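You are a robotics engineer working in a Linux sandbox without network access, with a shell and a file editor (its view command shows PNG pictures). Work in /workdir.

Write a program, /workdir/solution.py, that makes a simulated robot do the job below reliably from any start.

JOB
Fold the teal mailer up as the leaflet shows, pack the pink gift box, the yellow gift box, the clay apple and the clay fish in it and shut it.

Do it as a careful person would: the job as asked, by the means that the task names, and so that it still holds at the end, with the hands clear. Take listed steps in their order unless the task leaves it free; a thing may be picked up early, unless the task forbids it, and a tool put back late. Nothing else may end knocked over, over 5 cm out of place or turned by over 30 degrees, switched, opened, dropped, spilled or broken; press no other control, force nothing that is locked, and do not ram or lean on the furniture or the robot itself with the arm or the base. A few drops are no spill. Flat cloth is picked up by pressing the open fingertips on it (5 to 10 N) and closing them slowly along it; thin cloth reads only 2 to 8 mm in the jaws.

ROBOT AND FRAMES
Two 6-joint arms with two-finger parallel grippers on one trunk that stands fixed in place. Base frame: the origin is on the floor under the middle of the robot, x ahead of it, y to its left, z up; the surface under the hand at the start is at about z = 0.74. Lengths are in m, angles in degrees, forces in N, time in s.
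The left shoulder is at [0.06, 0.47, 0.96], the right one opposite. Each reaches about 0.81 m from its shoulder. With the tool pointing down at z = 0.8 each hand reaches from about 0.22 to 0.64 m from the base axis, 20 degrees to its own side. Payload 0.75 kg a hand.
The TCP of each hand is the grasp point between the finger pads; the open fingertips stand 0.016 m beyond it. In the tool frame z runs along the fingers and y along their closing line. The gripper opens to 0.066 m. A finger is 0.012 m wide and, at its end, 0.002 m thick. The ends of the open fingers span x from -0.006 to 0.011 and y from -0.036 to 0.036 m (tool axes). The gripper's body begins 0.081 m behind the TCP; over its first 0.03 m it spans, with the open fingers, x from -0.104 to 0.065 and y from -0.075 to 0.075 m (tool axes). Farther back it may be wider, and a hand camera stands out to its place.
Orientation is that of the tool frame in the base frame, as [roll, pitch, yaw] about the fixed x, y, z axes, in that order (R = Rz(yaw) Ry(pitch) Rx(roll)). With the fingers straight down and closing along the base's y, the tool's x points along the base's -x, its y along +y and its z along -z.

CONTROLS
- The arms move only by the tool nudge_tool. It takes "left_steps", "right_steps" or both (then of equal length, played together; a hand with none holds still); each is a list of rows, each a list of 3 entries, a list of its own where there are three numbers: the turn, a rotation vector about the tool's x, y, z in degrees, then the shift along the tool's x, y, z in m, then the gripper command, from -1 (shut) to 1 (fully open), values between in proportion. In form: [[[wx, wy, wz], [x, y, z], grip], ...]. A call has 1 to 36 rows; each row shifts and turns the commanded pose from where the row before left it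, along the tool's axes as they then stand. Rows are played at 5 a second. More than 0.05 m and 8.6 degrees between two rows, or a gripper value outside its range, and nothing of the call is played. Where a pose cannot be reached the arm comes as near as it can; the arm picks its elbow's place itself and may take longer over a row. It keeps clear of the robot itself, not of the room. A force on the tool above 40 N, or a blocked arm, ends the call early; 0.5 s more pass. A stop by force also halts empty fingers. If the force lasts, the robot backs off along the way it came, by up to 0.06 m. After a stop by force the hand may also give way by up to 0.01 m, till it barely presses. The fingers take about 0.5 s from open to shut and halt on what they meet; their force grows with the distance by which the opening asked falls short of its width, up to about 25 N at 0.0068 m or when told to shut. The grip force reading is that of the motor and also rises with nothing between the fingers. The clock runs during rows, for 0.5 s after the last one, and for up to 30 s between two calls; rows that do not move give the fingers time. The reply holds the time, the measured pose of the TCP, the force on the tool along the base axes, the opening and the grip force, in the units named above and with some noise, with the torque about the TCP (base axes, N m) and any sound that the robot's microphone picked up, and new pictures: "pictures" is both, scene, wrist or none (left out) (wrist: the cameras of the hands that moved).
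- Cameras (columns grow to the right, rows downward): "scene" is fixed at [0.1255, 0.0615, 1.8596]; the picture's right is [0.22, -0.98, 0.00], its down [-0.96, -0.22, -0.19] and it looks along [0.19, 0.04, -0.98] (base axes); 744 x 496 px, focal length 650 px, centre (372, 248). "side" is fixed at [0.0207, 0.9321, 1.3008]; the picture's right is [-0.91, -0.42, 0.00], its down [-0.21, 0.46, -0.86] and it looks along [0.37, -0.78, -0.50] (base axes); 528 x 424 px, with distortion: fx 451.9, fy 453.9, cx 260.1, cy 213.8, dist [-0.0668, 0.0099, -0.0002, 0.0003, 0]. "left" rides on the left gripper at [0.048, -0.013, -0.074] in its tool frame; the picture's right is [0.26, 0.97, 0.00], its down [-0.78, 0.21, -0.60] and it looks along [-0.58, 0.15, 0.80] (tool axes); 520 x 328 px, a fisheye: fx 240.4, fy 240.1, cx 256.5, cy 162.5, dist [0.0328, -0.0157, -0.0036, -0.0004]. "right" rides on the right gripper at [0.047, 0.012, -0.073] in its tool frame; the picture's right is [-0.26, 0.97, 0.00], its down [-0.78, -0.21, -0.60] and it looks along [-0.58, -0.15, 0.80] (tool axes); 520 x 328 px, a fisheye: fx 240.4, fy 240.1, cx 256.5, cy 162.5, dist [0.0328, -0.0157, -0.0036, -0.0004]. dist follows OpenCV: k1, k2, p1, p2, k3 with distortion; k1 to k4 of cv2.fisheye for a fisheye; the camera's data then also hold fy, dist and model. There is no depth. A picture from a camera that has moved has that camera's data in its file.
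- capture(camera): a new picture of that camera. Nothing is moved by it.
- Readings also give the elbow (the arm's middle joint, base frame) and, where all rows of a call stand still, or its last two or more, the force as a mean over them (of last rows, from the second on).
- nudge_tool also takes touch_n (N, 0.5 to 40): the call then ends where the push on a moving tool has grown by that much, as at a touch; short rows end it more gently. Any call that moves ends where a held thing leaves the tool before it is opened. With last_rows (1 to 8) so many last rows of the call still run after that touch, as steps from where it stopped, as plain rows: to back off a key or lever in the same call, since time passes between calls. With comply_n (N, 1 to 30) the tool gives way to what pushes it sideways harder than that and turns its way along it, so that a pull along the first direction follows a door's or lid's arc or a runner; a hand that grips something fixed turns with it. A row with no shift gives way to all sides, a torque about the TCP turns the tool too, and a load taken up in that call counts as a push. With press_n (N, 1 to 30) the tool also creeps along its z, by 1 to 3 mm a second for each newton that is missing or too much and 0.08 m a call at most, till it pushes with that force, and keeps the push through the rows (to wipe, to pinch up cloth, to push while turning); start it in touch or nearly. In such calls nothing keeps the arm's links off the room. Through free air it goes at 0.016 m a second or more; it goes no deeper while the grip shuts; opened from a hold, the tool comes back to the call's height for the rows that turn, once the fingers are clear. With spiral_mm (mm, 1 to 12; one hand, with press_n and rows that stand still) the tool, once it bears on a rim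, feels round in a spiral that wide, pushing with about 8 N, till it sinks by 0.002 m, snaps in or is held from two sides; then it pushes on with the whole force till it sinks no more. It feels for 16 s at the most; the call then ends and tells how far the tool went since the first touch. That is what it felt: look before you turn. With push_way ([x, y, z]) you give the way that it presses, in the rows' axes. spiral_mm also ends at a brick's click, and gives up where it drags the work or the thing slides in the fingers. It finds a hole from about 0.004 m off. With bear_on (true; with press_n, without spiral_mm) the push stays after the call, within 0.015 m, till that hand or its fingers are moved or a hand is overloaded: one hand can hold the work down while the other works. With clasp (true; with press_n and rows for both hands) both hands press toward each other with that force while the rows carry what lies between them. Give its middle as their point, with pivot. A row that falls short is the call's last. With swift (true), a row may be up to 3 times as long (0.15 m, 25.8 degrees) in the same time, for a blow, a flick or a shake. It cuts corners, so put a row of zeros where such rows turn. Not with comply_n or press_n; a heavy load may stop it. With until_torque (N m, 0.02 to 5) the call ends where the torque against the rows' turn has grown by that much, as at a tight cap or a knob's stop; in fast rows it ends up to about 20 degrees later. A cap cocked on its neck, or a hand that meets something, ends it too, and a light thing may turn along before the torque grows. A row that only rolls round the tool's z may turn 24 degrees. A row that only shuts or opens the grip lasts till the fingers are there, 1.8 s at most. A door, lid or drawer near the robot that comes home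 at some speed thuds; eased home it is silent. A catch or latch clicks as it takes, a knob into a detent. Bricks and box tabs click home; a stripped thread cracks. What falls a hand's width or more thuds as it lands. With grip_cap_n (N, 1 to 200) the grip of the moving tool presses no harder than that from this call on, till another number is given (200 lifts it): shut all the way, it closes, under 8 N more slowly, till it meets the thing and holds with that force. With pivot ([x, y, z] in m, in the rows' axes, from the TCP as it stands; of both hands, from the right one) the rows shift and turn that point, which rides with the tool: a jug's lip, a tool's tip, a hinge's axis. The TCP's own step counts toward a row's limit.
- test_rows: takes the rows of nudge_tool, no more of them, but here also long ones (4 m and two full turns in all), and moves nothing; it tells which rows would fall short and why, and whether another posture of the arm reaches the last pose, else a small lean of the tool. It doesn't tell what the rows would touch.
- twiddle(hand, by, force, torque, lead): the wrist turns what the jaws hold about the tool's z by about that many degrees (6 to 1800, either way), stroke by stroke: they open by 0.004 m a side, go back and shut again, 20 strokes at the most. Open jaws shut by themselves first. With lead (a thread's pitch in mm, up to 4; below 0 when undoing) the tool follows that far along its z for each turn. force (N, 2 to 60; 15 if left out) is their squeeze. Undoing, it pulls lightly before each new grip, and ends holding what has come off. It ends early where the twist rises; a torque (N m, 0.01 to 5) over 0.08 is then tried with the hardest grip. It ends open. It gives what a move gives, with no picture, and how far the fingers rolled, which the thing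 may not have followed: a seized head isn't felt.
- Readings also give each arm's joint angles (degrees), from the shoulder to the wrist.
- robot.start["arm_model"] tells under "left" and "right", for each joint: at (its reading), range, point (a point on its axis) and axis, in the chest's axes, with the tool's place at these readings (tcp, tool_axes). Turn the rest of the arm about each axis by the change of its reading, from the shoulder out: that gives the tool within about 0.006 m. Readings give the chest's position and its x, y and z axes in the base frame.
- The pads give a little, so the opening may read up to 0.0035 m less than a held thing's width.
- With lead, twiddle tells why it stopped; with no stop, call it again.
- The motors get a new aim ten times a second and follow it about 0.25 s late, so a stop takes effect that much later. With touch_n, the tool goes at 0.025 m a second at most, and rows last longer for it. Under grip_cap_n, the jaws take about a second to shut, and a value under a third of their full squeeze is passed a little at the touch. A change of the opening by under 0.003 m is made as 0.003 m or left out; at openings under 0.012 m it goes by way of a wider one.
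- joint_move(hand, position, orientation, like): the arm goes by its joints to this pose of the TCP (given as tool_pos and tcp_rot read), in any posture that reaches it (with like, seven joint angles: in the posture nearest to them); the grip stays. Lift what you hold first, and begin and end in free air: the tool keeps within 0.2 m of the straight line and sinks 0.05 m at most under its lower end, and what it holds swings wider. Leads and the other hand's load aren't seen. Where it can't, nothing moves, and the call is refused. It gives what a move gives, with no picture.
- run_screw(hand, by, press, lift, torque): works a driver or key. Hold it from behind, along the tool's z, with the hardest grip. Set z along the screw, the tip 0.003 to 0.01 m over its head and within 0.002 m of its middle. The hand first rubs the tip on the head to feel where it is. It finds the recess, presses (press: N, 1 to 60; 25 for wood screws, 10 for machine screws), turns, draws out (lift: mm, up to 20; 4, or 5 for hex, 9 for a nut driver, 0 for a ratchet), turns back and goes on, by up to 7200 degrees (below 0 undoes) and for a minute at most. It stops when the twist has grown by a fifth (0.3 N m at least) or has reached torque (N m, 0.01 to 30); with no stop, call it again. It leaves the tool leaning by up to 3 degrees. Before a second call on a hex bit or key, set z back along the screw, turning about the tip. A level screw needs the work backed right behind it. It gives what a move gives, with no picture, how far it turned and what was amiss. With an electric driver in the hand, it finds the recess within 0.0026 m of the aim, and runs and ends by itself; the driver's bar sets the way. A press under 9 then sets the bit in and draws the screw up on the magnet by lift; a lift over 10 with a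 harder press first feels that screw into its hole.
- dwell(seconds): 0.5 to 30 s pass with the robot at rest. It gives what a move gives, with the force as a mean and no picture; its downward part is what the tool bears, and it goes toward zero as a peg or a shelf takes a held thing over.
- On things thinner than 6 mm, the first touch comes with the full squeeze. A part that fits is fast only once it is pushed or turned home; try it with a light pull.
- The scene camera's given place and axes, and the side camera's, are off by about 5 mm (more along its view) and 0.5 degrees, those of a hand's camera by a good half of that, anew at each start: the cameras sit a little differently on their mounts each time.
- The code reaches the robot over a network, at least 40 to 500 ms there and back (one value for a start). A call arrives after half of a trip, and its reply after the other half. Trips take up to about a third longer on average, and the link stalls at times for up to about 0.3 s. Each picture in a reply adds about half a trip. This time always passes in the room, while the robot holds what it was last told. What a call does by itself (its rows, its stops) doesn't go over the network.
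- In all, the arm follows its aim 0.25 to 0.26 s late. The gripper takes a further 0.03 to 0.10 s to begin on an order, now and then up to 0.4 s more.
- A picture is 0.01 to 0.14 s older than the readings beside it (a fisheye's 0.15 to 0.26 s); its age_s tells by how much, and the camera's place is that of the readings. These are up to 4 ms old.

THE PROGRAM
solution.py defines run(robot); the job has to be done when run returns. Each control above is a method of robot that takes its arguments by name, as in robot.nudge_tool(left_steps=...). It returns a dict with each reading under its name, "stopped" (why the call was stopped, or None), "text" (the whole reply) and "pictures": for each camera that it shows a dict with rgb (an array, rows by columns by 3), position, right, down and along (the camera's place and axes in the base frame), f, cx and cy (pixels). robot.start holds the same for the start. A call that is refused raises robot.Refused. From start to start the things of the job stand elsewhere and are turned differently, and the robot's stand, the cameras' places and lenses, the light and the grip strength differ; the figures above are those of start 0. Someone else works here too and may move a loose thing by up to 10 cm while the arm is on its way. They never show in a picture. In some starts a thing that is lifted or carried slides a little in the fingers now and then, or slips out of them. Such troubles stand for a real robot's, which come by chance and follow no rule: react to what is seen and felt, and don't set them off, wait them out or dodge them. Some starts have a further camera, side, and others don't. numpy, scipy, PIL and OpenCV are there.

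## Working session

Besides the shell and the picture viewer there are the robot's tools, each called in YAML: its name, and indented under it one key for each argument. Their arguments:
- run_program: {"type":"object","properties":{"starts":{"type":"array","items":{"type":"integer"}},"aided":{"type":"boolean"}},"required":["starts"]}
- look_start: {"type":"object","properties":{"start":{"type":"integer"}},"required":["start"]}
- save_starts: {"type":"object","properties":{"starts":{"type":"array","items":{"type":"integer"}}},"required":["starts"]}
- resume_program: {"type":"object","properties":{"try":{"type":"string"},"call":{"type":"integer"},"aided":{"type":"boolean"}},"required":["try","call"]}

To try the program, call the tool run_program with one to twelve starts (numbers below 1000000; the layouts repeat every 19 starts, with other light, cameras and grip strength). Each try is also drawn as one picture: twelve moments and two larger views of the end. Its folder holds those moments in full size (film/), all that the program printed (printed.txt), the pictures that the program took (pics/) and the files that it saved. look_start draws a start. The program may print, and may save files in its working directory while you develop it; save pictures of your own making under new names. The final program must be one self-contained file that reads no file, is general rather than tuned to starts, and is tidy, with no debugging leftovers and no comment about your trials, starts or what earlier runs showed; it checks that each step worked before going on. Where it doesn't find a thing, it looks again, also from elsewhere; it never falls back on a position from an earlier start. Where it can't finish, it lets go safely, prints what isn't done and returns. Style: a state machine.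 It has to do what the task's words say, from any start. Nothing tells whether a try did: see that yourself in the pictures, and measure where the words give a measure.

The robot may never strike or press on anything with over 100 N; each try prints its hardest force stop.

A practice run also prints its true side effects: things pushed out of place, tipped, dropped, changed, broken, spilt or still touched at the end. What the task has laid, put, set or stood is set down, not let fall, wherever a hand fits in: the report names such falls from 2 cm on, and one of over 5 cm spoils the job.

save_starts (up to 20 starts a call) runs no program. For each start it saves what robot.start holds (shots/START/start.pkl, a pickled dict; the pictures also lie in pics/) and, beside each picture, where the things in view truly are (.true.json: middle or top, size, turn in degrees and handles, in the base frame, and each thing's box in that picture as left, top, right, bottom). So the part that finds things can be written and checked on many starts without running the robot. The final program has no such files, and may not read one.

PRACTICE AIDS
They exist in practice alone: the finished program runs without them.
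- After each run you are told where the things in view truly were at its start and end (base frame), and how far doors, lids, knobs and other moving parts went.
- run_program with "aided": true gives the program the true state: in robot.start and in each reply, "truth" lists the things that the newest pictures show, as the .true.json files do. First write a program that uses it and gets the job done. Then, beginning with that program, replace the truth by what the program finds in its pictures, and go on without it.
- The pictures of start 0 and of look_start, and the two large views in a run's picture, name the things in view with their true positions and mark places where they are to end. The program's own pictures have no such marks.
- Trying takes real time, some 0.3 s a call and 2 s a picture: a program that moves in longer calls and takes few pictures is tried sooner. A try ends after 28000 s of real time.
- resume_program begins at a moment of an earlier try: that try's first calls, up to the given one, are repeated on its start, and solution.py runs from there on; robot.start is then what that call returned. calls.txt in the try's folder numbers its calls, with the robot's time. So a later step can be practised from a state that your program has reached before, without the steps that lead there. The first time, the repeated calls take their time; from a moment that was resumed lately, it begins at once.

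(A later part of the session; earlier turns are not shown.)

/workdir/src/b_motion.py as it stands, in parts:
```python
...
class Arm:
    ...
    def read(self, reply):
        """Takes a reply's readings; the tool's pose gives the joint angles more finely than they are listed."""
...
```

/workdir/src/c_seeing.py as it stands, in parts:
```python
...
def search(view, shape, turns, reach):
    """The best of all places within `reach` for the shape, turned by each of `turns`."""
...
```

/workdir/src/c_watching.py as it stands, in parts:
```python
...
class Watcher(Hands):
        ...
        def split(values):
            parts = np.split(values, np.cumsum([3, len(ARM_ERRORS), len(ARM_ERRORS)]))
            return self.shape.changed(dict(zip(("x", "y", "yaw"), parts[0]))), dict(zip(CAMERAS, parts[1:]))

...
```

```bash
cd /workdir && cat dev.py
```

```text
"""dev harness: loads src/*.py into one namespace, logs, keeps state for resume, reads truth"""
import glob,pickle,json,os,copy,sys
for _f in sorted(glob.glob('/workdir/src/*.py')): exec(compile(open(_f).read(),_f,'exec'))
from scipy.optimize import least_squares
A=np.array
CAL={5:{1:[.7,.42,-.12,-1.87,-.49,4.99],-1:[-2.34,-.83,.86,6.52,.29,5.32]},14:{1:[.07,.43,-.49,-1.85,2.13,-1.78],-1:[.76,-.36,.29,-.91,-1.2,-.97]}}
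def pname(n):
    n=n.replace('teal mailer ','')
    for a,b in((' wall top',' top'),(' wall',''),('lid wing','wing'),(' flap','')): n=n.replace(a,b)
    return n
def ab(k): return {'base':'B','front':'F','back':'K','lid':'L','tuck':'T'}.get(k) or ''.join(w[0] for w in k.split())
class Spy:
    """wraps the robot: counts calls, keeps the truth"""
    def __init__(s,robot,n=0,T=None):
        s.r=robot; s.n=n; s.T=T or {}; s.start=robot.start; s.Refused=getattr(robot,'Refused',Exception); s.see(robot.start)
    def see(s,r):
        if r.get('truth'): s.fresh=set()
        for t in r.get('truth',[]): k=pname(t['name']); s.T[k]=t; s.fresh.add(k)
    fresh=set()
    def __getattr__(s,k):
        f=getattr(s.r,k)
        def g(**a):
            r=f(**a); s.last=r; s.n+=1; s.see(r); return r
        return g
    def folds(s): return {k:t['now'] for k,t in s.T.items() if 'now' in t}
    def frame(s):
        m=s.T['teal mailer']; return Frame.on_table(m['centre'][0]*1e3,m['centre'][1]*1e3,m['yaw'])
def hand_parts(w):
    box=lambda x,y,z:A([[a,b,c] for a in x for b in y for c in z],float); P={}
    for s in(1,-1):
        y=w/2
        P['fin%+d'%s]=np.vstack([box((-3.5,8.5),(s*y,s*(y+2)),(16,)),box((-23,28),(s*y,s*(y+25)),(-50,-60))])
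        P['root%+d'%s]=box((-18,20),(s*(y+2),s*(y+22)),(-60,-81))
    P['rail']=box((-32,22),(-75,75),(-81,-90)); P['rail2']=box((-32,-10),(-75,75),(-90,-111)); P['body']=box((-30,25),(-25,25),(-90,-135))
    P['d405']=box((-21,21),(-21,21),(-23,0))@about_y(25).T+[-82.5,0,-104]; P['mount']=box((-70,-30),(-15,15),(-110,-130))
    P['fish']=box((36,65),(-25,25),(-68,-95)); P['wrist']=box((-28,28),(-32,32),(-135,-215))
    return {k:p-TIP for k,p in P.items()}
from scipy.spatial import ConvexHull
def _grid(P,ds=3.):
    o=P.outline; lo,hi=o.min(0),o.max(0); g=np.stack(np.meshgrid(np.arange(lo[0],hi[0],ds*2),np.arange(lo[1],hi[1],ds*2)),-1).reshape(-1,2)
    g=g[[cv2.pointPolygonTest(o[:,:2].astype(np.float32),tuple(map(float,p)),False)>=0 for p in g]]
    e=np.vstack([a+(b-a)*np.linspace(0,1,int(np.linalg.norm(b-a)/ds)+2)[:,None] for a,b in zip(o,np.roll(o,1,0))])
    return np.vstack([np.c_[g,np.full(len(g),1.5)],e])
GRID={k:_grid(P) for k,P in PANELS.items()}
_H={}
def hulls(w):
    w=round(w)
    if w not in _H:
        o={}
        for k,p in hand_parts(w).items():
            h=ConvexHull(p); E={tuple(sorted((s[i],s[j]))) for s in h.simplices for i,j in((0,1),(1,2),(0,2))}
            o[k]=(h.equations,np.vstack([p[a]+(p[b]-p[a])*np.linspace(0,1,9)[:,None] for a,b in E]))
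        _H[w]=o
    return _H[w]
def clear(pose,w,folds,other=None,lim=8,table=True):
    """clearances under lim of a hand (tip frame in the mailer frame) to panels, table, other hand"""
    F=panel_frames(folds); out={}
    for k,(eq,pts) in hulls(w).items():
        if table: out[k,'table']=pose(pts)[:,2].min()
        for n in PANELS: out[k,ab(n)]=(pose.local(F[n](GRID[n]))@eq[:,:3].T+eq[:,3]).max(1).min()-1.5
        if other:
            for n,(_,p2) in hulls(other[1]).items(): out[k,'O'+n]=(pose.local(other[0](p2))@eq[:,:3].T+eq[:,3]).max(1).min()
    return ' '.join('%s/%s:%.0f'%(a,b,d) for (a,b),d in sorted(out.items(),key=lambda x:x[1]) if d<lim)
# ---- path-wide clearance check (dry runs)
G4={k:_grid(P,4.) for k,P in PANELS.items()}; _E={}
def eqs(w):
    w=round(w)
    if w not in _E:
        H=hulls(w); E=[np.unique(e.round(4),axis=0) for e,_ in H.values()]
        _E[w]=(list(H),np.vstack(E),np.cumsum([0]+[len(e) for e in E[:-1]]),[p for _,p in H.values()])
    return _E[w]
def gaps(pose,w,P):
    """(parts x) least distance and index of the nearest point"""
    names,E,idx,_=eqs(w); L=pose.local(P); m=np.flatnonzero((np.abs(L[:,0]+20)<125)&(np.abs(L[:,1])<110)&(L[:,2]<35))
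    if not len(m): return np.full(len(names),35.),np.zeros(len(names),int)
    d=np.maximum.reduceat(L[m]@E[:,:3].T+E[:,3],idx,axis=1); return np.minimum(d.min(0),35),m[d.argmin(0)]
def sweep(s,rows,M,fo0,fo1,lim=7,flim=0):
    n=len(next(iter(rows.values()))); worst={}; I=M.inverse()
    def note(k,d,i):
        if d<worst.get(k,(1e9,))[0]: worst[k]=(d,i)
    for i in range(n):
        t=i/max(n-1,1); F=panel_frames({k:fo0.get(k,0)+(fo1.get(k,0)-fo0.get(k,0))*t for k in {*fo0,*fo1}})
        P=np.vstack([F[k](G4[k]) for k in PANELS]); who=np.concatenate([[ab(k)]*len(G4[k]) for k in PANELS])
        st={k:(rows[k][i] if k in rows else (a.aim,a.grip)) for k,a in s.arms.items()}
        pose={k:I@s.arms[k].tip_at(st[k][0]) for k in st}; W={k:(st[k][1]+1)*33 for k in st}
        for k in st:
            h='R' if k>0 else 'L'; names,_,_,pts=eqs(W[k]); d,j=gaps(pose[k],W[k],P)
            for nm,x,y,p in zip(names,d,j,pts):
                note((h,nm,who[y]),x-1.5,i); w=M(pose[k](p))
                if not nm.startswith('fin'): note((h,nm,'table'),w[:,2].min()-TABLE,i)
                note((h,nm,'stand'),np.maximum(w[:,0]-180,w[:,2]-833).min()-8,i)
            pt=I(s.arms[k].chain(st[k][0])[1]); seg=pt[2]+(pt[3]-pt[2])*np.linspace(0,1,12)[:,None]
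            note((h,'forearm','card'),np.linalg.norm(P[::5,None]-seg,axis=2).min()-45,i)
            m=np.ptp(s.arms[k].range,axis=1)/2-np.abs(st[k][0]-s.arms[k].range.mean(1)); note((h,'joint',str(m.argmin())),m.min()-1,i)
        d,_=gaps(pose[1],W[1],pose[-1](np.vstack(eqs(W[-1])[3])))
        for nm,x in zip(eqs(W[1])[0],d): note(('R',nm,'hand'),x-3,i)
        cp={k:s.arms[k].command_for(st[k][0],0,rows[k][i][2] if k in rows else s.arms[k].push)@Frame(TIP) for k in st}
        d,_=gaps(cp[1],W[1],cp[-1](np.vstack(eqs(W[-1])[3])))
        for nm,x in zip(eqs(W[1])[0],d): note(('CMD',nm,'hand'),x-15,i)
        for k in st:
            for nm,p in zip(eqs(W[k])[0],eqs(W[k])[3]): w=cp[k](p); note(('CMD%+d'%k,nm,'stand'),np.maximum(w[:,0]-180,w[:,2]-833).min()-15,i)
    return ' '.join('%s.%s/%s:%.0f@%d'%(*k,d,i) for k,(d,i) in sorted(worst.items(),key=lambda x:x[1][0]) if d<(flim if k[1].startswith('fin') and k[2] not in('hand','stand') else lim))+' [%d]'%n

V=vec
def harness(Base):
    class X(Base):
        """the real program, logged, with its state kept for resuming and the truth beside its estimates"""
        snap=None; dry=False
        def __init__(s,robot,resume=None):
            s.hist={}; s.f=open('log.txt','w',buffering=1)
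            if resume:
                H=pickle.load(open(glob.glob('/workdir/runs/%s*/hist.pkl'%resume[0])[0],'rb')); T,d=pickle.loads(H[resume[1]])
                s.hist={k:v for k,v in H.items() if k<=resume[1]}; s.adrift=False; s.held=None; s.lag={1:11.,-1:11.}; s.expected={}; s.lid_home=False; s.__dict__.update(d); [a.__dict__.setdefault('trim',np.zeros(6)) for a in s.arms.values()]; s.robot=Spy(robot,resume[1],T); s.reply=robot.start
            else: Base.__init__(s,Spy(robot))
        def log(s,*a): print(*a,file=sys.stdout if s.dry else s.f)
        def save(s):
            if s.dry: return
            s.hist[s.robot.n]=pickle.dumps((s.robot.T,{k:v for k,v in s.__dict__.items() if k not in('robot','hist','f','reply','snap') and not callable(v) or k=='shape'}))
            pickle.dump(s.hist,open('hist.pkl','wb'))
        def tag(s):
            f=sys._getframe(2)
            while f.f_code.co_name in('go','act','squeeze','both','aside','glance','look','move','wait','hold_down','let_go','play'): f=f.f_back
            return '%s:%d'%(f.f_code.co_name[:10],f.f_lineno)
        def angles(s):
            T=s.robot.T
            if 'teal mailer' not in T: return ''
            m=T['teal mailer']
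            return 'M%s y%d t%d '%(np.round(A(m['centre'])*1e3).astype(int).tolist(),m['yaw'],m['tilt'])+' '.join('%s=%.0f'%(ab(k),t['now']) for k,t in sorted(T.items()) if k in s.robot.fresh and abs(t.get('now',0))>0.7)
        def move(s,F,ways,fo=None,**kw):
            tag=s.tag()
            if s.dry:
                rows=s.trace(F,ways,**{k:v for k,v in kw.items() if k in('step','swing','by_joints')}); s.rows=getattr(s,'rows',0)+len(next(iter(rows.values())))+4
                if s.shape: print(tag,sweep(s,rows,s.mailer,s.folds,s.folds),*[rows[k][-1][0].round().astype(int).tolist() for k in rows])
                for k,r in rows.items(): TRACE.extend((tag,k,q,g) for q,g,_ in r)
                return Base.move(s,F,ways,**kw)
            ok=Base.move(s,F,ways,**kw); s.save(); o='%d %s'%(s.robot.n,tag)
            for k in ways:
                a=s.arms[k]; p=F.local(a.pose.origin)
                o+=' %s%s e%s F%s w%.0f'%('R' if k>0 else 'L',p.round().astype(int).tolist(),(p-F.local(a.goal.origin)).round().astype(int).tolist(),(A(s.reply[a.name+'_force'])@F.axes).round().astype(int).tolist(),a.width)
            ex=[l[:200] for l in s.reply['text'].split('\n') if not l.startswith(('time','left_','right_','chest','stops so')) and 'joints allow' not in l]
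            if s.snap:
                fr=set(); reply=s.reply
                for c in s.snap.split(): s.robot.capture(camera=c); fr|=s.robot.fresh; s.save()
                s.robot.fresh=fr; o+=' | '+s.angles()
            s.log(o.replace(', ',','),ex or '','' if ok else 'STOPPED'); return ok
        def wait(s,t):
            if not s.dry: Base.wait(s,t); s.save()
        def play(s,c,**k):
            if not s.dry: return Base.play(s,c,**k)
            for a in s.arms.values(): a.joints=a.aim-a.offsets
            return True
        def view(s,camera):
            if s.dry: return None
            v=Base.view(s,camera); v.picture=s.robot.last['pictures'][camera]; v.fresh=set(s.robot.fresh); v.start=v.pose; s.save(); return v
        def dump(s,kind,views,**k):
            pickle.dump(dict(T=s.robot.T,fresh=set().union(*[v.fresh for v in views]),views=[(v.picture,v.camera,v.arm,v.joints,v.start) for v in views],**k),open('%s%03d.pkl'%(kind,s.robot.n),'wb'))
        def calibrate(s,views):
            s.dump('cal',views,shape=s.shape); g=Base.calibrate(s,views); s.save()
            s.log(s.robot.n,'CAL good %.2f'%g,s.mailer.origin.round(1),round(s.mailer.yaw,1),s.angles(),*[e.round(1).tolist() for e in s.errors.values()]); return g
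        def locate(s,views):
            ranges=s.expected
            if s.dry: s.assume({k:v[1] for k,v in ranges.items()}); s.expected={}; return
            before=s.shape; Base.locate(s,views); s.dump('look',views,shape=before,ranges=ranges); s.save()
            s.robot.fresh=set().union(*[v.fresh for v in views])
            s.log(s.robot.n,'LOOK',s.tag(),'%.0f %.0f %.1f'%(*s.mailer.origin[:2],s.mailer.yaw),' '.join('%s=%.0f'%(ab(k),a) for k,a in sorted(s.folds.items()) if abs(a)>1.5),'mis%.2f'%max(v.misfit(s.shape) for v in views),'\n      TRUE',s.angles(),'t=%.0f'%s.reply['time'])
        def next_state(s):
            st=Base.next_state(s); s.save(); s.log(s.robot.n,'=====',st,'t=%.0f'%s.reply.get('time',0))
            return None if st and s.until(st) else st
        def recover(s,*a):
            s.log('RECOVER'); return Base.recover(s,*a)
        def found(s,name,at):
            t=s.robot.T.get(name); s.log(s.robot.n,'FOUND',name,at and (at.place[:2].round().tolist(),round(at.heading)),t and (np.round(A(t['centre'])*1e3).tolist(),round(t['yaw'])),*(['uv',s.mailer.local(at.place)[:2].round().tolist()] if at and len(s.latched)==2 else [])); return Base.found(s,name,at)
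        def until(s,st): return False
    return X
TRACE=[]
class DryBot:
    def __init__(s,i=14): s.start=pickle.load(open('/workdir/shots/%d/start.pkl'%i,'rb'))
    def __getattr__(s,k): return lambda **a:{}
def dryjob(Base,x=378,y=0,yaw=-90,i=14,**folds):
    os.makedirs('/tmp/dry',exist_ok=True); os.chdir('/tmp/dry')
    d=harness(Base)(DryBot(i)); d.dry=True; d.shape=Shape(Frame.on_table(x,y,yaw),folds); return d
def load(f):
    d=pickle.load(open(f,'rb')); vs=[]
    for p,c,arm,j,pose in d['views']:
        v=View(p); v.camera,v.arm,v.joints,v.pose,v.picture=c,arm,j,pose,p; vs.append(v)
    d['views']=vs; return d
MID={'front':(0,-88.3),'back':(0,88.6),'lid':(0,175.7),'tuck':(0,259.5)}
for _s,_n in SIDES.items(): MID.update({_n+' outer':(_s*122.7,0),_n+' top':(_s*155.6,0),_n+' inner':(_s*188.3,0),_n+' wing':(_s*107,177),_n+' front ear':(_s*117,-87.5),_n+' back ear':(_s*117,87.5)})
def true_flat(T):
    K=[k for k in MID if k in T and abs(T[k]['now'])<1]; m=T['teal mailer']; P=A([(*MID[k],0) for k in K]); Q=A([T[k]['centre'][:2] for k in K])*1e3
    r=least_squares(lambda x:np.r_[(Frame.on_table(*x)(P)[:,:2]-Q).ravel(),2*(x[:2]-A(m['centre'][:2])*1e3)],[m['centre'][0]*1e3,m['centre'][1]*1e3,m['yaw']],loss='soft_l1'); return r.x,r.fun.std()
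from PIL import Image
def pic(f):
    p=json.load(open(f[:-4]+'.json')); p['rgb']=A(Image.open(f).convert('RGB')); return p
def guard(d):
    import traceback,builtins
    globals()['print']=lambda *a,**k: builtins.print(*a,**k) if k else d.log('PRINT',*a)
    try: d.run()
    except Exception: d.log(traceback.format_exc()[-700:])
```

```bash
cd /workdir && awk '/===== .*fold_flaps., 1/{c++} c==1' runs/091_start262/log.txt | cut -c1-260 | head -32; echo; awk '/===== .*fold_flaps., -1/{c++} c==1' runs/091_start264/log.txt | cut -c1-260 | head -26; awk '/===== .*fold_flaps., 1/{c++} c==1' runs/091_start264/log.txt | cut -c1-260 | grep -A1 -m1 LOOK
```

```text
446 ===== ('fold_flaps', 1) t=1274
447 hold_wall:102 L[-241,-20,129] e[-1,0,-1] F[-1,-2,-2] w59  
448 hold_wall:103 L[-47,-64,99] e[-1,1,-1] F[-6,-3,-1] w59  
449 hold_wall:104 L[-47,-60,30] e[-1,-1,-3] F[-2,-2,0] w59  
450 hold_wall:105 L[-47,-59,8] e[-1,0,-1] F[-1,-1,-2] w12  
451 hold_wall:106 L[-47,-59,8] e[-1,0,-1] F[1,0,0] w2  
452 hold_wall:107 L[-47,-59,8] e[-1,0,-1] F[0,-1,21] w2  
453 bend_tuck:43 R[238,-18,130] e[-2,2,0] F[-1,2,-2] w59  
454 bend_tuck:44 R[43,57,204] e[1,0,-2] F[0,1,0] w59  
455 bend_tuck:45 R[43,57,204] e[1,0,-1] F[0,-1,0] w2  
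456 bend_tuck:46 R[42,30,167] e[0,0,1] F[3,-4,0] w2  
458 bend_tuck:48 R[43,32,188] e[1,1,-1] F[-1,0,0] w2  
459 bend_tuck:49 R[43,32,188] e[1,1,-1] F[-1,1,-1] w24  
460 bend_tuck:50 R[240,-17,131] e[0,3,1] F[-1,3,-2] w24  
461 flatten_wi:64 R[240,-21,131] e[0,-1,1] F[0,-1,-1] w44  
462 flatten_wi:65 R[117,106,104] e[0,-2,-3] F[1,-5,0] w44  
463 flatten_wi:66 R[107,42,104] e[-1,-2,-1] F[1,4,-1] w44  
464 flatten_wi:67 R[83,37,104] e[-1,-3,-1] F[2,0,-2] w52  
465 flatten_wi:68 R[60,49,105] e[1,2,-1] F[1,-1,-1] w37  
466 flatten_wi:69 R[53,60,103] e[5,2,-4] F[5,-7,0] w7  
468 free_wing:74 R[50,57,105] e[2,2,-2] F[-3,3,-2] w22  
469 free_wing:75 R[101,52,112] e[1,0,-1] F[1,-3,0] w34  
470 free_wing:76 R[239,-19,132] e[-1,1,2] F[-1,1,0] w34  
471 leave_wall:116 R[239,-19,132] e[-1,1,2] F[-1,2,0] w34 L[-47,-58,8] e[-1,1,-1] F[-6,-4,1] w2  
472 leave_wall:119 L[-49,-56,8] e[-3,3,-2] F[-3,-1,0] w2  
473 release_wa:110 L[-46,-59,30] e[0,0,-3] F[-3,-1,-1] w40  
474 release_wa:112 L[-239,-20,132] e[1,0,2] F[1,2,1] w40  
476 fold_flaps:161 R[232,-32,225] e[2,-2,0] F[0,-4,0] w64 L[-229,-29,222] e[1,1,-3] F[0,5,-3] w64  
479 fold_flaps:161 R[237,83,148] e[2,-2,-2] F[1,-4,-1] w64 L[-235,85,151] e[0,0,1] F[0,-2,0] w64  
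482 fold_flaps:161 R[240,-28,180] e[0,2,0] F[-1,4,-1] w64 L[-240,-28,181] e[0,2,1] F[1,3,-1] w64  
485 LOOK fold_flaps:161 393 2 -89.6 K=89 F=91 lbe=90 lfe=90 li=90 lo=90 lt=90 rbe=90 rfe=90 ri=90 ro=90 rt=90 rw=105 T=60 mis0.03 
      TRUE M[392, 1, 741] y-89 t0 lbe=90 lfe=90 li=89 lo=90 lt=90 lw=-1 rbe=90 rfe=90 ri=89 ro=90 rt=91 rw=103 T=61 t=1389

518 ===== ('fold_flaps', -1) t=1452
519 hold_wall:102 R[241,-19,130] e[1,1,0] F[1,-2,-2] w60  
520 hold_wall:103 R[46,-63,100] e[0,2,0] F[3,-4,-2] w60  
521 hold_wall:104 R[44,-57,33] e[-2,2,0] F[-3,2,-1] w60  
522 hold_wall:105 R[45,-57,10] e[-1,2,1] F[2,0,-2] w12  
523 hold_wall:106 R[45,-57,10] e[-1,2,1] F[0,0,0] w2  
524 hold_wall:107 R[45,-56,11] e[-1,3,2] F[3,-1,19] w2  
525 flatten_wi:64 L[-239,-21,131] e[1,-1,1] F[-1,4,-3] w43  
526 flatten_wi:65 L[-117,111,103] e[0,0,0] F[-1,-2,0] w43  
527 flatten_wi:66 L[-106,44,107] e[3,-3,0] F[1,2,-1] w43  
528 flatten_wi:67 L[-79,38,108] e[5,-6,1] F[-1,0,-2] w52  
529 flatten_wi:68 L[-61,56,107] e[-2,5,0] F[0,1,-1] w38  
530 flatten_wi:69 L[-53,65,104] e[-5,3,-3] F[-3,-4,-2] w2  
532 release_wa:110 R[45,-58,32] e[-1,1,-1] F[1,0,-1] w40  
533 release_wa:112 R[238,-19,133] e[-2,1,3] F[-1,4,-1] w40  
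534 tip_lid:80 L[-51,29,92] e[-3,4,0] F[0,0,4] w2  
536 tip_lid:83 L[-50,38,100] e[-2,1,-1] F[-1,-2,2] w2  
537 free_wing:74 L[-49,38,101] e[-1,3,1] F[1,2,-2] w22  
538 free_wing:75 L[-100,29,103] e[0,0,1] F[0,2,-1] w34  
539 free_wing:76 L[-239,-20,132] e[1,0,2] F[0,2,0] w34  
540 fold_flaps:161 R[229,-31,225] e[-1,-1,0] F[0,4,-2] w64 L[-231,-32,225] e[-1,-2,0] F[-1,-1,-1] w64  
543 fold_flaps:161 R[236,85,152] e[1,0,2] F[2,-8,-1] w64 L[-236,84,148] e[-1,-1,-2] F[-2,-5,-1] w64  
546 fold_flaps:161 R[238,-28,181] e[-2,2,1] F[-1,5,-2] w64 L[-241,-28,181] e[-1,2,1] F[1,4,0] w64  
549 LOOK fold_flaps:161 396 3 -87.8 K=91 F=91 lbe=90 lfe=90 li=90 lo=90 lt=90 lw=16 L=24 rbe=90 rfe=90 ri=90 ro=90 rt=90 rw=105 T=59 mis0.02 
      TRUE M[391, 1, 741] y-88 t0 lbe=90 lfe=90 li=89 lo=90 lt=90 lw=18 rbe=90 rfe=90 ri=90 ro=90 rt=90 rw=103 T=60 t=1550
518 LOOK fold_flaps:161 396 7 -87.5 K=88 F=92 lbe=90 lfe=90 li=90 lo=90 lt=90 rbe=90 rfe=90 ri=90 ro=90 rt=90 rw=105 T=59 mis0.05 
      TRUE M[391, 5, 741] y-88 t0 lbe=90 lfe=90 li=90 lo=90 lt=89 lw=-1 rbe=90 rfe=90 ri=90 ro=90 rt=90 rw=103 T=60 t=1452
```

```bash
cd /workdir && cat > t32.py <<'P'
"""wing flattening in all harness runs: tracking errors, lid before, result"""
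import glob,re,sys
for run in sorted(glob.glob('/workdir/runs/08[246]*')+glob.glob('/workdir/runs/09*')):
    try: L=open(run+'/log.txt',errors='ignore').read().split('\n')
    except: continue
    for side,w in((' 1','rw'),('-1','lw')):
        if len(sys.argv)>1 and sys.argv[1]!=w: continue
        I=[i for i,l in enumerate(L) if "===== ('fold_flaps', %s)"%side.strip() in l]
        if not I: continue
        i=I[0]; B=[]
        for l in L[i+1:]:
            if '=====' in l: break
            B.append(l)
        pre=L[i-2]; T=L[i-1]
        g=lambda l,k:(re.search(r' %s=(-?\d+)'%k,l) or [0,'.'])[1]
        fl=[re.search(r'\[([-\d,]+)\] e\[([-\d,]+)\] F\[([-\d,]+)\] w(\d+)',l).groups() for l in B if 'flatten_wi' in l][2:]
        print(run.split('/')[-1][:3],run.split('start')[1].rjust(3),w,'L',g(pre,'L'),g(T,'L'),'|',' '.join('%s/%s'%(f[1],f[2]) for f in fl),'->',g(B[-1],w),g(B[-2],'L'))
P
python3 t32.py lw
```

```text
082   0 lw L -7 . | 1,-3,-3/0,1,-1 1,-1,-2/0,5,-3 -3,3,0/-1,-2,-1 -5,1,-3/-2,-3,0 -> 104 22
082  10 lw L -4 . | 2,-2,-2/-1,1,-2 3,-2,-1/-2,1,-3 0,3,1/0,-1,-2 -2,1,-2/-3,-3,-1 -> 104 22
082   3 lw L -3 . | 4,-3,0/1,7,-3 2,-4,1/-4,-1,-1 0,2,3/-4,-7,2 -4,1,-1/-5,-1,-1 -> 104 24
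082   6 lw L -4 . | 3,-1,-1/-2,3,-4 3,-2,0/0,2,-2 0,4,2/1,0,-1 -4,2,-1/-4,-3,1 -> 104 23
082   7 lw L -5 . | 2,0,-2/-3,0,-1 2,1,-1/-2,3,-2 -2,6,0/0,-1,0 -3,3,-2/-1,1,-2 -> 104 22
082   8 lw L -5 . | 3,-1,-2/-1,2,-1 4,0,-2/0,2,-4 0,4,0/-2,-4,1 -3,3,-2/-2,0,0 -> 104 23
084  11 lw L -4 . | 4,-4,0/-1,3,-2 4,-4,1/-1,2,-1 0,0,1/-2,-2,0 -2,-2,-1/-4,-5,0 -> 104 23
084  12 lw L -4 . | 4,-4,-1/-2,-1,-1 6,-4,-2/-2,-1,-2 1,2,0/0,-1,-2 -4,2,-2/-5,-5,1 -> 104 22
084  14 lw L -4 . | 1,-1,-2/0,8,-5 2,-3,-2/-2,3,-3 -2,1,0/-1,-5,0 -5,1,-2/-3,-5,0 -> 104 22
084  15 lw L -6 . | 3,-2,1/-3,-1,-1 4,-3,2/-2,-1,-1 1,3,3/1,2,-2 -5,3,0/-4,-2,0 -> 104 22
084  16 lw L -7 . | 2,-4,-2/-2,0,-2 3,-4,-1/-2,0,-1 -1,2,1/-1,-3,-1 -4,1,-2/0,3,-1 -> 104 22
084  17 lw L -6 . | 3,-3,0/0,3,-1 2,-3,0/-1,0,-3 -1,2,3/-2,-3,0 -4,2,-1/-2,2,-2 -> 104 22
084  18 lw L -5 . | 5,-3,0/0,3,-1 4,-2,1/-2,-1,0 0,4,2/-1,-2,0 -4,2,-1/-4,-1,0 -> 104 22
084   5 lw L -2 . | 3,-1,0/2,7,-4 2,-2,0/-3,2,-3 0,2,3/-1,1,-1 -5,1,-1/-3,-2,0 -> 104 24
084   9 lw L -5 . | 4,-2,1/-2,1,-2 4,-1,2/-2,-1,0 1,4,3/-1,-1,-1 -2,2,-1/-2,0,-1 -> 104 22
086  21 lw L -6 . | 3,-3,0/-2,0,0 4,-3,1/-2,-2,0 0,3,3/0,0,0 -4,3,0/-3,-1,-1 -> 104 23
086  22 lw L -2 . | 4,-2,0/0,8,-3 3,-2,1/-2,-2,0 -1,3,3/-3,-7,2 -5,3,0/-3,-1,0 -> 104 23
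086  23 lw L -3 . | 3,-2,0/0,7,-4 3,-2,0/-2,-1,-1 0,2,2/-3,-4,1 -4,2,-2/-4,-3,0 -> 104 21
086  24 lw L . . | 3,-1,-1/0,3,-2 4,-3,-1/-3,-3,-1 1,3,1/0,0,-2 -4,2,-1/-4,-4,0 -> 104 23
086  25 lw L -6 . | 3,-1,2/0,3,-3 3,-1,2/-1,1,-2 -1,3,4/-2,-2,-1 -3,2,1/-1,5,-2 -> 104 21
086  26 lw L -5 . | 3,-3,0/0,6,-4 4,-4,0/0,4,-2 0,2,2/1,3,-2 -4,1,0/-3,0,-1 -> 104 22
086  27 lw L -4 . | 3,-3,-1/-1,2,-1 4,-3,-1/-1,2,-2 -1,3,1/-3,-3,-1 -5,3,-1/-5,-6,1 -> 104 23
086  28 lw L -4 . | 2,-4,-1/-1,3,-2 3,-3,0/0,4,-3 -1,2,1/-1,-2,-1 -6,3,-2/-4,-1,0 -> 104 23
086  29 lw L -3 . | 3,-1,1/-1,3,-2 2,-1,0/-2,0,-2 0,4,0/2,4,-3 -2,1,-1/-3,1,-2 -> 104 23
086  30 lw L -3 . | 4,-3,1/0,7,-4 4,-2,2/-2,0,-1 0,2,4/-1,-2,-1 -1,-1,1/-2,0,-2 -> 104 22
091 201 lw L -3 . | 3,-3,-2/0,4,-3 3,-2,-1/0,2,-4 -1,3,1/-1,-1,0 -4,2,-3/-4,-1,-1 -> 104 23
091 220 lw L -2 . | 3,-3,-3/-1,2,-1 2,-3,-2/-2,0,-1 0,2,0/0,3,-1 -4,1,-5/-2,0,-2 -> 104 22
091 242 lw L -5 . | 3,-3,0/-2,1,-1 4,-3,1/-2,0,-1 -1,3,3/-2,-2,0 -4,2,0/-2,-1,-1 -> 104 21
091 247 lw L -2 . | 4,-3,1/0,2,-2 5,-2,2/0,5,-2 1,3,3/0,1,-2 -3,3,0/-2,0,-2 -> 104 22
091 255 lw L -6 . | 2,-1,-2/1,5,-3 2,-2,-2/-1,0,-2 0,4,0/0,0,-1 -2,2,-2/-4,-4,1 -> 104 23
091 262 lw L . . | 4,-4,-1/0,2,-2 3,-3,0/-2,2,-2 -1,4,2/2,4,-2 -6,5,-4/-4,-3,-1 -> 18 25
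091 263 lw L -4 . | 4,-3,0/0,3,-2 3,-3,0/-1,1,-2 0,1,2/-2,-3,0 -5,3,0/-3,-4,0 -> 104 24
091 264 lw L . . | 3,-3,0/1,2,-1 5,-6,1/-1,0,-2 -2,5,0/0,1,-1 -5,3,-3/-3,-4,-2 -> 18 24
091 273 lw L -2 . | 2,-3,0/-1,1,-1 3,-2,1/-2,1,-3 0,3,2/-2,-1,-1 -2,1,-1/-1,4,-3 -> 104 22
```

```bash
cd /workdir && cat src/a_geometry.py && cat src/b_motion.py
```

```text
"""Folds the teal mailer, packs four things into it and shuts it.

Lengths are in mm, angles in degrees unless said otherwise, forces in N. The mailer's frame lies on the
table under the middle of its base: u runs along the long side to the right, v toward the lid, z up.
"""
import re
from collections import Counter, namedtuple
from contextlib import suppress
from itertools import product

import cv2
import numpy as np
from scipy.spatial.transform import Rotation

TABLE = 740.0
UP = np.array([0.0, 0.0, 1.0])


class Trouble(Exception):
    """A step did not work and cannot be put right."""


class Stopped(Exception):
    """A move was cut short."""


# ---------------------------------------------------------------- geometry

def vec(*values):
    return np.array(values, float)


def unit(v):
    return np.asarray(v, float) / np.linalg.norm(v)


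def cosd(angle):
    return np.cos(np.radians(angle))


def sind(angle):
    return np.sin(np.radians(angle))


def wrap(angle, period=360.0):
    return (angle + period / 2) % period - period / 2


def heading(angle):
    return vec(cosd(angle), sind(angle), 0)


def bearing(v):
    return float(np.degrees(np.arctan2(v[1], v[0])))


def turn(rotation_vector):
    """The matrix of a rotation vector given in degrees."""
    return cv2.Rodrigues(np.radians(np.asarray(rotation_vector, float)))[0]


def turn_vector(matrix):
    return Rotation.from_matrix(matrix).as_rotvec(degrees=True)


def to_front(angle):
    """Tips a hand over toward the front of the mailer, or turns the back wall up."""
    return turn([angle, 0, 0])


def about_y(angle):
    return turn([0, angle, 0])


def about_z(angle):
    return turn([0, 0, angle])


class Frame:
    """A rigid placement: calling it takes local points to the outer frame."""

    def __init__(self, origin=(0, 0, 0), axes=np.eye(3)):
        self.origin, self.axes = np.array(origin, float), np.array(axes, float)

    @classmethod
    def on_table(cls, x, y, yaw):
        return cls((x, y, TABLE), about_z(yaw))

    @property
    def yaw(self):
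        return bearing(self.axes[:, 0])

    def __call__(self, points):
        return np.asarray(points, float) @ self.axes.T + self.origin

    def local(self, points):
        return (np.asarray(points, float) - self.origin) @ self.axes

    def __matmul__(self, inner):
        return Frame(self(inner.origin), self.axes @ inner.axes)

    def inverse(self):
        return Frame(self.local([0, 0, 0]), self.axes.T)


# ---------------------------------------------------------------- the mailer

BOARD = 3.0
WALL_HINGE, LID_HINGE, TUCK_HINGE = 59.0, 118.2, 233.2
EAR_HINGE, WING_HINGE = 90.0, 82.0
OUTER_HINGE, TOP_HINGE, INNER_HINGE, INNER_END = 93.2, 152.2, 159.1, 215.7
EAR_END = 144.0
SIDES = {1: "right", -1: "left"}
ENDS = {-1: "front", 1: "back"}

Panel = namedtuple("Panel", "parent hinge outward outline")


def mailer_panels():
    """The panels of the flat blank, parents first: each turns up about a line through `hinge`."""
    def both_ways(half):
        return half + [(-u, v) for u, v in reversed(half)]

    def panel(parent, hinge, outward, outline, su=1, sv=1):
        flip = vec(su, sv, 1)
        points = np.array([(u, v, BOARD / 2) for u, v in outline]) * flip
        if cv2.contourArea(points[:, :2].astype(np.float32), oriented=True) < 0:
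            points = points[::-1]
        return Panel(parent, vec(*hinge, BOARD / 2) * flip, vec(*outward, 0) * flip, points)

    panels = {"base": panel(None, (0, 0), (0, 0), both_ways([(OUTER_HINGE, -WALL_HINGE), (OUTER_HINGE, WALL_HINGE)]))}
    for end, name in ENDS.items():
        top = 117.5 if end < 0 else LID_HINGE
        panels[name] = panel("base", (0, WALL_HINGE), (0, 1), both_ways([(90, WALL_HINGE), (90, top)]), sv=end)
    panels["lid"] = panel("back", (0, LID_HINGE), (0, 1), both_ways([(82.5, LID_HINGE), (82.5, TUCK_HINGE)]))
    panels["tuck"] = panel("lid", (0, TUCK_HINGE), (0, 1),
                           both_ways([(77, TUCK_HINGE), (77, 266), (75, 275), (67, 283.5), (57, 285.8)]))
    for s, side in SIDES.items():
        for end, name in ENDS.items():
            panels[f"{side} {name} ear"] = panel(name, (EAR_HINGE, 0), (1, 0), [
                (90, 62), (EAR_END, 64), (EAR_END, 99.5), (120, 113.5), (90, 116)], s, end)
        panels[f"{side} outer"] = panel("base", (OUTER_HINGE, 0), (1, 0), [
            (OUTER_HINGE, -60), (TOP_HINGE, -60), (TOP_HINGE, 60), (OUTER_HINGE, 60)], s)
        panels[f"{side} top"] = panel(f"{side} outer", (TOP_HINGE, 0), (1, 0), [
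            (TOP_HINGE, -56), (INNER_HINGE, -56), (INNER_HINGE, 56), (TOP_HINGE, 56)], s)
        panels[f"{side} inner"] = panel(f"{side} top", (INNER_HINGE, 0), (1, 0), [
            (INNER_HINGE, -56), (INNER_END, -53), (INNER_END, 53), (INNER_HINGE, 56)], s)
        panels[f"{side} wing"] = panel("lid", (WING_HINGE, 0), (1, 0), [
            (82, 121), (102, 129.7), (114, 140.6), (124, 155.4), (132, 169.6), (132, 208.6), (82, 225.7)], s)
    return panels


PANELS = mailer_panels()


def panel_frames(folds):
    """For each panel, the placement that takes its flat coordinates to the mailer's frame."""
    frames = {"base": Frame()}
    for name, panel in PANELS.items():
        if panel.parent:
            axes = turn(np.cross(panel.outward, UP) * folds.get(name, 0.0))
            frames[name] = frames[panel.parent] @ Frame(panel.hinge - axes @ panel.hinge, axes)
    return frames
# ---------------------------------------------------------------- arms

TIP = vec(2.5, 0, 16)                    # the middle of the fingertips, from the TCP
FULL_OPENING = 66.0
OPEN, SHUT = 1.0, -1.0
JOINTS = [0, 1, 3, 4, 5, 6]              # the readings that belong to real joints
PLAY = vec(0.07, 0.8, 0.33, 0.35, 0.35, 0.22)       # how far friction holds a joint behind its aim
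WEIGHT = vec(0, 9, 2, 0, 2.5, 0)                    # each joint sags as under this weight at the fingertips
STIFFNESS = vec(72, 270, 260, 90, 150, 10) * 1000   # N mm per radian
FRESH_TRIM = vec(0, 0.3, 0, 0.3, 0.1, -0.25)        # what commands lack after they were set to a reading
NEUTRAL = vec(0, 0, 0, 0, 90, 0)                    # of two wrist postures, the one nearer to this is taken

Way = namedtuple("Way", "tip axes grip push", defaults=(None, None, None, None))
Way.__doc__ = "A pose of the fingertips, a grip and the force to press with; None keeps what was."


def opening(width):
    return 2 * width / FULL_OPENING - 1


def tool(camera_side, lean=0.0, toward=0.0):
    """Tool axes: fingers down, the big camera block toward `camera_side`, then leaned to point `toward`."""
    x = -heading(camera_side)
    return turn(np.cross(heading(toward), UP) * lean) @ np.column_stack([x, np.cross(-UP, x), -UP])


class Arm:
    """One arm: its kinematics, what its readings are off by, and what it was last told."""

    def __init__(self, side, start):
        self.side, self.name = side, SIDES[side]
        model = start["arm_model"][self.name]
        points = np.array(model["point"])[JOINTS] * 1000 + np.array(start["chest position"]) * 1000
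        self.shoulder = points[1].round(0)
        self.upper_arm, self.forearm, self.hand = vec(60, 0, 300), 300.0, 200.0
        self.range = np.array(model["range"], float)[JOINTS]
        self.offsets, self.shift = np.zeros(6), np.zeros(3)
        self.grip, self.push = OPEN, np.zeros(3)
        self.read(start)
        self.relax()
        self.reset_command()

    def chain(self, q):
        """The TCP's frame, and a point on and the direction of each joint's axis."""
        s = self.side
        waist = about_z(s * q[0])
        upper = waist @ about_y(q[1])
        fore = upper @ about_y(q[2])
        rolled = fore @ about_z(s * q[3])
        axes = rolled @ about_y(q[4]) @ about_z(s * q[5])
        elbow = self.shoulder + upper @ self.upper_arm
        wrist = elbow + fore[:, 2] * self.forearm
        points = np.array([self.shoulder, self.shoulder, elbow, wrist, wrist, wrist])
        lines = np.array([s * UP, waist[:, 1], waist[:, 1], s * fore[:, 2], rolled[:, 1], s * axes[:, 2]])
        return Frame(wrist + axes[:, 2] * self.hand, axes), points, lines

    def tip_at(self, q):
        return Frame(self.shift) @ self.chain(q)[0] @ Frame(TIP)

    def solve(self, tcp, near):
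        """The joint angles nearest to `near` that give this TCP frame, ranges aside; None if it is too far."""
        reach = tcp.origin - tcp.axes[:, 2] * self.hand - self.shoulder
        span, upper = np.linalg.norm(reach), np.linalg.norm(self.upper_arm)
        if span >= upper + self.forearm:
            return None
        slope = bearing([reach[2], np.hypot(*reach[:2])])
        bends = [np.degrees(np.arccos((a * a + span * span - b * b) / (2 * a * span)))
                 for a, b in ((upper, self.forearm), (self.forearm, upper))]
        q1 = slope - bends[0] - bearing(self.upper_arm[::-2])
        q2 = slope + bends[1] - q1
        w = (about_z(bearing(reach)) @ about_y(q1 + q2)).T @ tcp.axes
        roll, spin = self.side * bearing(w[:, 2]), self.side * bearing([-w[2, 0], w[2, 1]])
        pitch = np.degrees(np.arccos(np.clip(w[2, 2], -1, 1)))
        options = [vec(self.side * bearing(reach), q1, q2, wrap(roll + k), sign * pitch, wrap(spin + k))
                   for k, sign in ((0, 1), (180, -1))]
        return min(options, key=lambda q: np.abs(q - near)[3:5].sum())

    def joints_for(self, tip, axes, near):
        """The true joint angles for a pose of the fingertips; None if the arm cannot take it."""
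        q = self.solve(Frame(tip - axes @ TIP - self.shift, axes), near)
        if q is None or np.any(np.abs(q - self.offsets - self.range.mean(1)) > np.ptp(self.range, axis=1) / 2 - 1.5):
            return None
        return q

    def at_height(self, q, height):
        """These joint angles, changed so that the fingertips have a height, if a small change does that."""
        tips = self.tip_at(q)
        level = self.joints_for(vec(*tips.origin[:2], height), tips.axes, q)
        return level if level is not None and np.abs(level - q).max() < 20 else q

    def read(self, reply):
        """Takes a reply's readings; the tool's pose gives the joint angles more finely than they are listed."""
        axes = Rotation.from_euler("xyz", reply[self.name + "_tcp_rot"], degrees=True).as_matrix()
        self.reading = Frame(np.array(reply[self.name + "_tool_pos"]) * 1000, axes)
        self.joints = np.array(reply[self.name + "_joint angles"])[JOINTS]
        if abs(self.joints[4]) > 10:
            finer = self.solve(self.reading, self.joints)
            if finer is not None and np.abs(finer - self.joints).max() < 1:
                self.joints = finer
        self.width = reply[self.name + "_grip_width"] * 1000

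    def relax(self):
        """Lets the next move begin from where the arm stands, without a push."""
        self.aim, self.push = self.joints + self.offsets, np.zeros(3)

    def reset_command(self):
        """Follows the robot when it has set the commanded pose to the measured one."""
        self.command, self.trim = self.reading, FRESH_TRIM

    @property
    def pose(self):
        """Where the fingertips truly are."""
        return self.tip_at(self.joints + self.offsets)

    @property
    def goal(self):
        """Where the fingertips are meant to be."""
        return self.tip_at(self.aim)

    def command_for(self, q, moving, push):
        """The TCP frame to ask for so that the soft joints come to `q` and the tips press with `push`."""
        tcp, points, lines = self.chain(q)
        levers = np.cross(lines, tcp(TIP) - points)
        give = np.degrees((levers @ push + levers[:, 2] * WEIGHT) / STIFFNESS)
        asked = q - self.offsets + self.trim + PLAY * moving + give
        return self.chain(np.clip(asked, self.range[:, 0] + 0.2, self.range[:, 1] - 0.2))[0]

    def learn(self):
        """After a move through free air, trims later commands by a part of what the joints fell short."""
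        self.trim = self.trim + 0.35 * np.clip(self.aim - self.offsets - self.joints, -1, 1)


class Hands:
    """Moves both arms along fingertip paths and takes the pictures."""

    def __init__(self, robot):
        self.robot = robot
        self.arms = {side: Arm(side, robot.start) for side in SIDES}
        self.reply, self.clicks, self.adrift = robot.start, 0, False

    def take(self, reply):
        self.reply = reply
        self.clicks += str(reply.get("heard")).count("click")
        for arm in self.arms.values():
            arm.read(reply)

    @property
    def lost_hold(self):
        return "left the tool" in str(self.reply.get("stopped"))

    def trace(self, frame, ways, step=30.0, swing=7.0, by_joints=False):
        """Rows of (joint angles, grip, push) for each side, the ways of both sides played together."""
        rows = {side: [(self.arms[side].aim, self.arms[side].grip, self.arms[side].push)] for side in ways}
        for i in range(max(map(len, ways.values()))):
            legs, count = {}, 1
            for side, path in ways.items():
                arm, way = self.arms[side], path[i] if i < len(path) else Way()
                q, grip, push = rows[side][-1]
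                start = arm.tip_at(q)
                end = Frame(start.origin if way.tip is None else frame(way.tip),
                            start.axes if way.axes is None else frame.axes @ way.axes)
                twist = turn_vector(start.axes.T @ end.axes)
                last = arm.joints_for(end.origin, end.axes, NEUTRAL if by_joints else q)
                if last is None:
                    raise Stopped(f"the {arm.name} hand cannot reach {end.origin.round()}")
                angle = np.abs(last - q)[3:].sum() if by_joints else np.linalg.norm(twist)
                count = max(count, int(np.ceil(max(np.linalg.norm(end.origin - start.origin) / step, angle / swing))))
                legs[side] = (q, last, start, end, twist, grip, grip if way.grip is None else way.grip,
                              push, push if way.push is None else frame.axes @ way.push)
            for side, (q, last, start, end, twist, grip0, grip1, push0, push1) in legs.items():
                for t in np.arange(1, count + 1) / count:
                    tip = start.origin + (end.origin - start.origin) * t
                    arm = self.arms[side]
                    now = arm.at_height(q + (last - q) * t, tip[2]) if by_joints else \
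                        arm.joints_for(tip, start.axes @ turn(twist * t), rows[side][-1][0])
                    if now is None or np.abs(now - rows[side][-1][0]).max() > 60:
                        raise Stopped(f"the {arm.name} hand cannot pass {tip.round()}")
                    rows[side].append((now, grip0 + (grip1 - grip0) * t, push0 + (push1 - push0) * t))
        return rows

    def move(self, frame, ways, step=30.0, swing=7.0, by_joints=False, **options):
        """Plays paths given in `frame` as {side: [Way, ...]}; returns whether they ran to their end.

        `by_joints` is for free air: the joints turn evenly, and the tips do not keep to a straight line.
        """
        rows = self.trace(frame, ways, step, swing, by_joints)
        commands = {}
        for side, path in rows.items():
            arm, moving = self.arms[side], np.zeros(6)
            commands[side] = []
            for (before, _, _), (q, grip, push) in zip(path, path[1:] + path[-1:]):
                moving = np.clip(moving + (q - before) / 0.15, -1, 1)
                commands[side].append((arm.command_for(q, moving, push), grip))
            commands[side].append((arm.command_for(q, 0, push), grip))
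            arm.aim, arm.grip, arm.push = path[-1]
        done = self.play(commands, **options)
        for side in ways if done and by_joints else ():
            self.arms[side].learn()
        return done

    def play(self, commands, **options):
        """Sends TCP frames as rows, split where a row would be too long and into calls of 36 rows."""
        steps = {side: [] for side in commands}
        poses = {side: [self.arms[side].command] for side in commands}
        for targets in zip(*commands.values()):
            legs = {side: (poses[side][-1], frame, turn_vector(poses[side][-1].axes.T @ frame.axes), grip)
                    for side, (frame, grip) in zip(commands, targets)}
            parts = 1 + int(max(max(np.linalg.norm(b.origin - a.origin) / 48, np.linalg.norm(twist) / 8.3)
                                for a, b, twist, _ in legs.values()))
            for side, (a, b, twist, grip) in legs.items():
                for _ in range(parts):
                    shift = (b.origin - a.origin) @ poses[side][-1].axes / parts
                    steps[side].append([(twist / parts).tolist(), (shift / 1000).tolist(), float(grip)])
                    poses[side].append(poses[side][-1] @ Frame(shift, turn(twist / parts)))
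        for first in range(0, len(next(iter(steps.values()))), 36):
            rows = {SIDES[side] + "_steps": path[first:first + 36] for side, path in steps.items()}
            self.take(self.robot.nudge_tool(**rows, **options))
            short = re.search(r"out of reach\D*(\d+)", self.reply["text"])
            for side, path in poses.items():
                self.arms[side].command = path[min(first + (int(short[1]) if short else 36), len(path) - 1)]
            if self.reply["stopped"]:
                for arm in self.arms.values():
                    arm.reset_command()
            if self.reply["stopped"] or short:
                self.adrift = True
                for side in commands:
                    self.arms[side].relax()
                return False
        return True

    def realign(self):
        """Rows count from a commanded pose that a stop leaves uncertain; a joint move sets it to the reading."""
        for arm in self.arms.values():
            self.take(self.robot.joint_move(
                hand=arm.name, position=(arm.command.origin / 1000).tolist(),
                orientation=Rotation.from_matrix(arm.command.axes).as_euler("xyz", degrees=True).tolist(),
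                like=list(self.reply[arm.name + "_joint angles"])))
            arm.reset_command()
        self.adrift = False

    def wait(self, seconds):
        self.take(self.robot.dwell(seconds=seconds))
```

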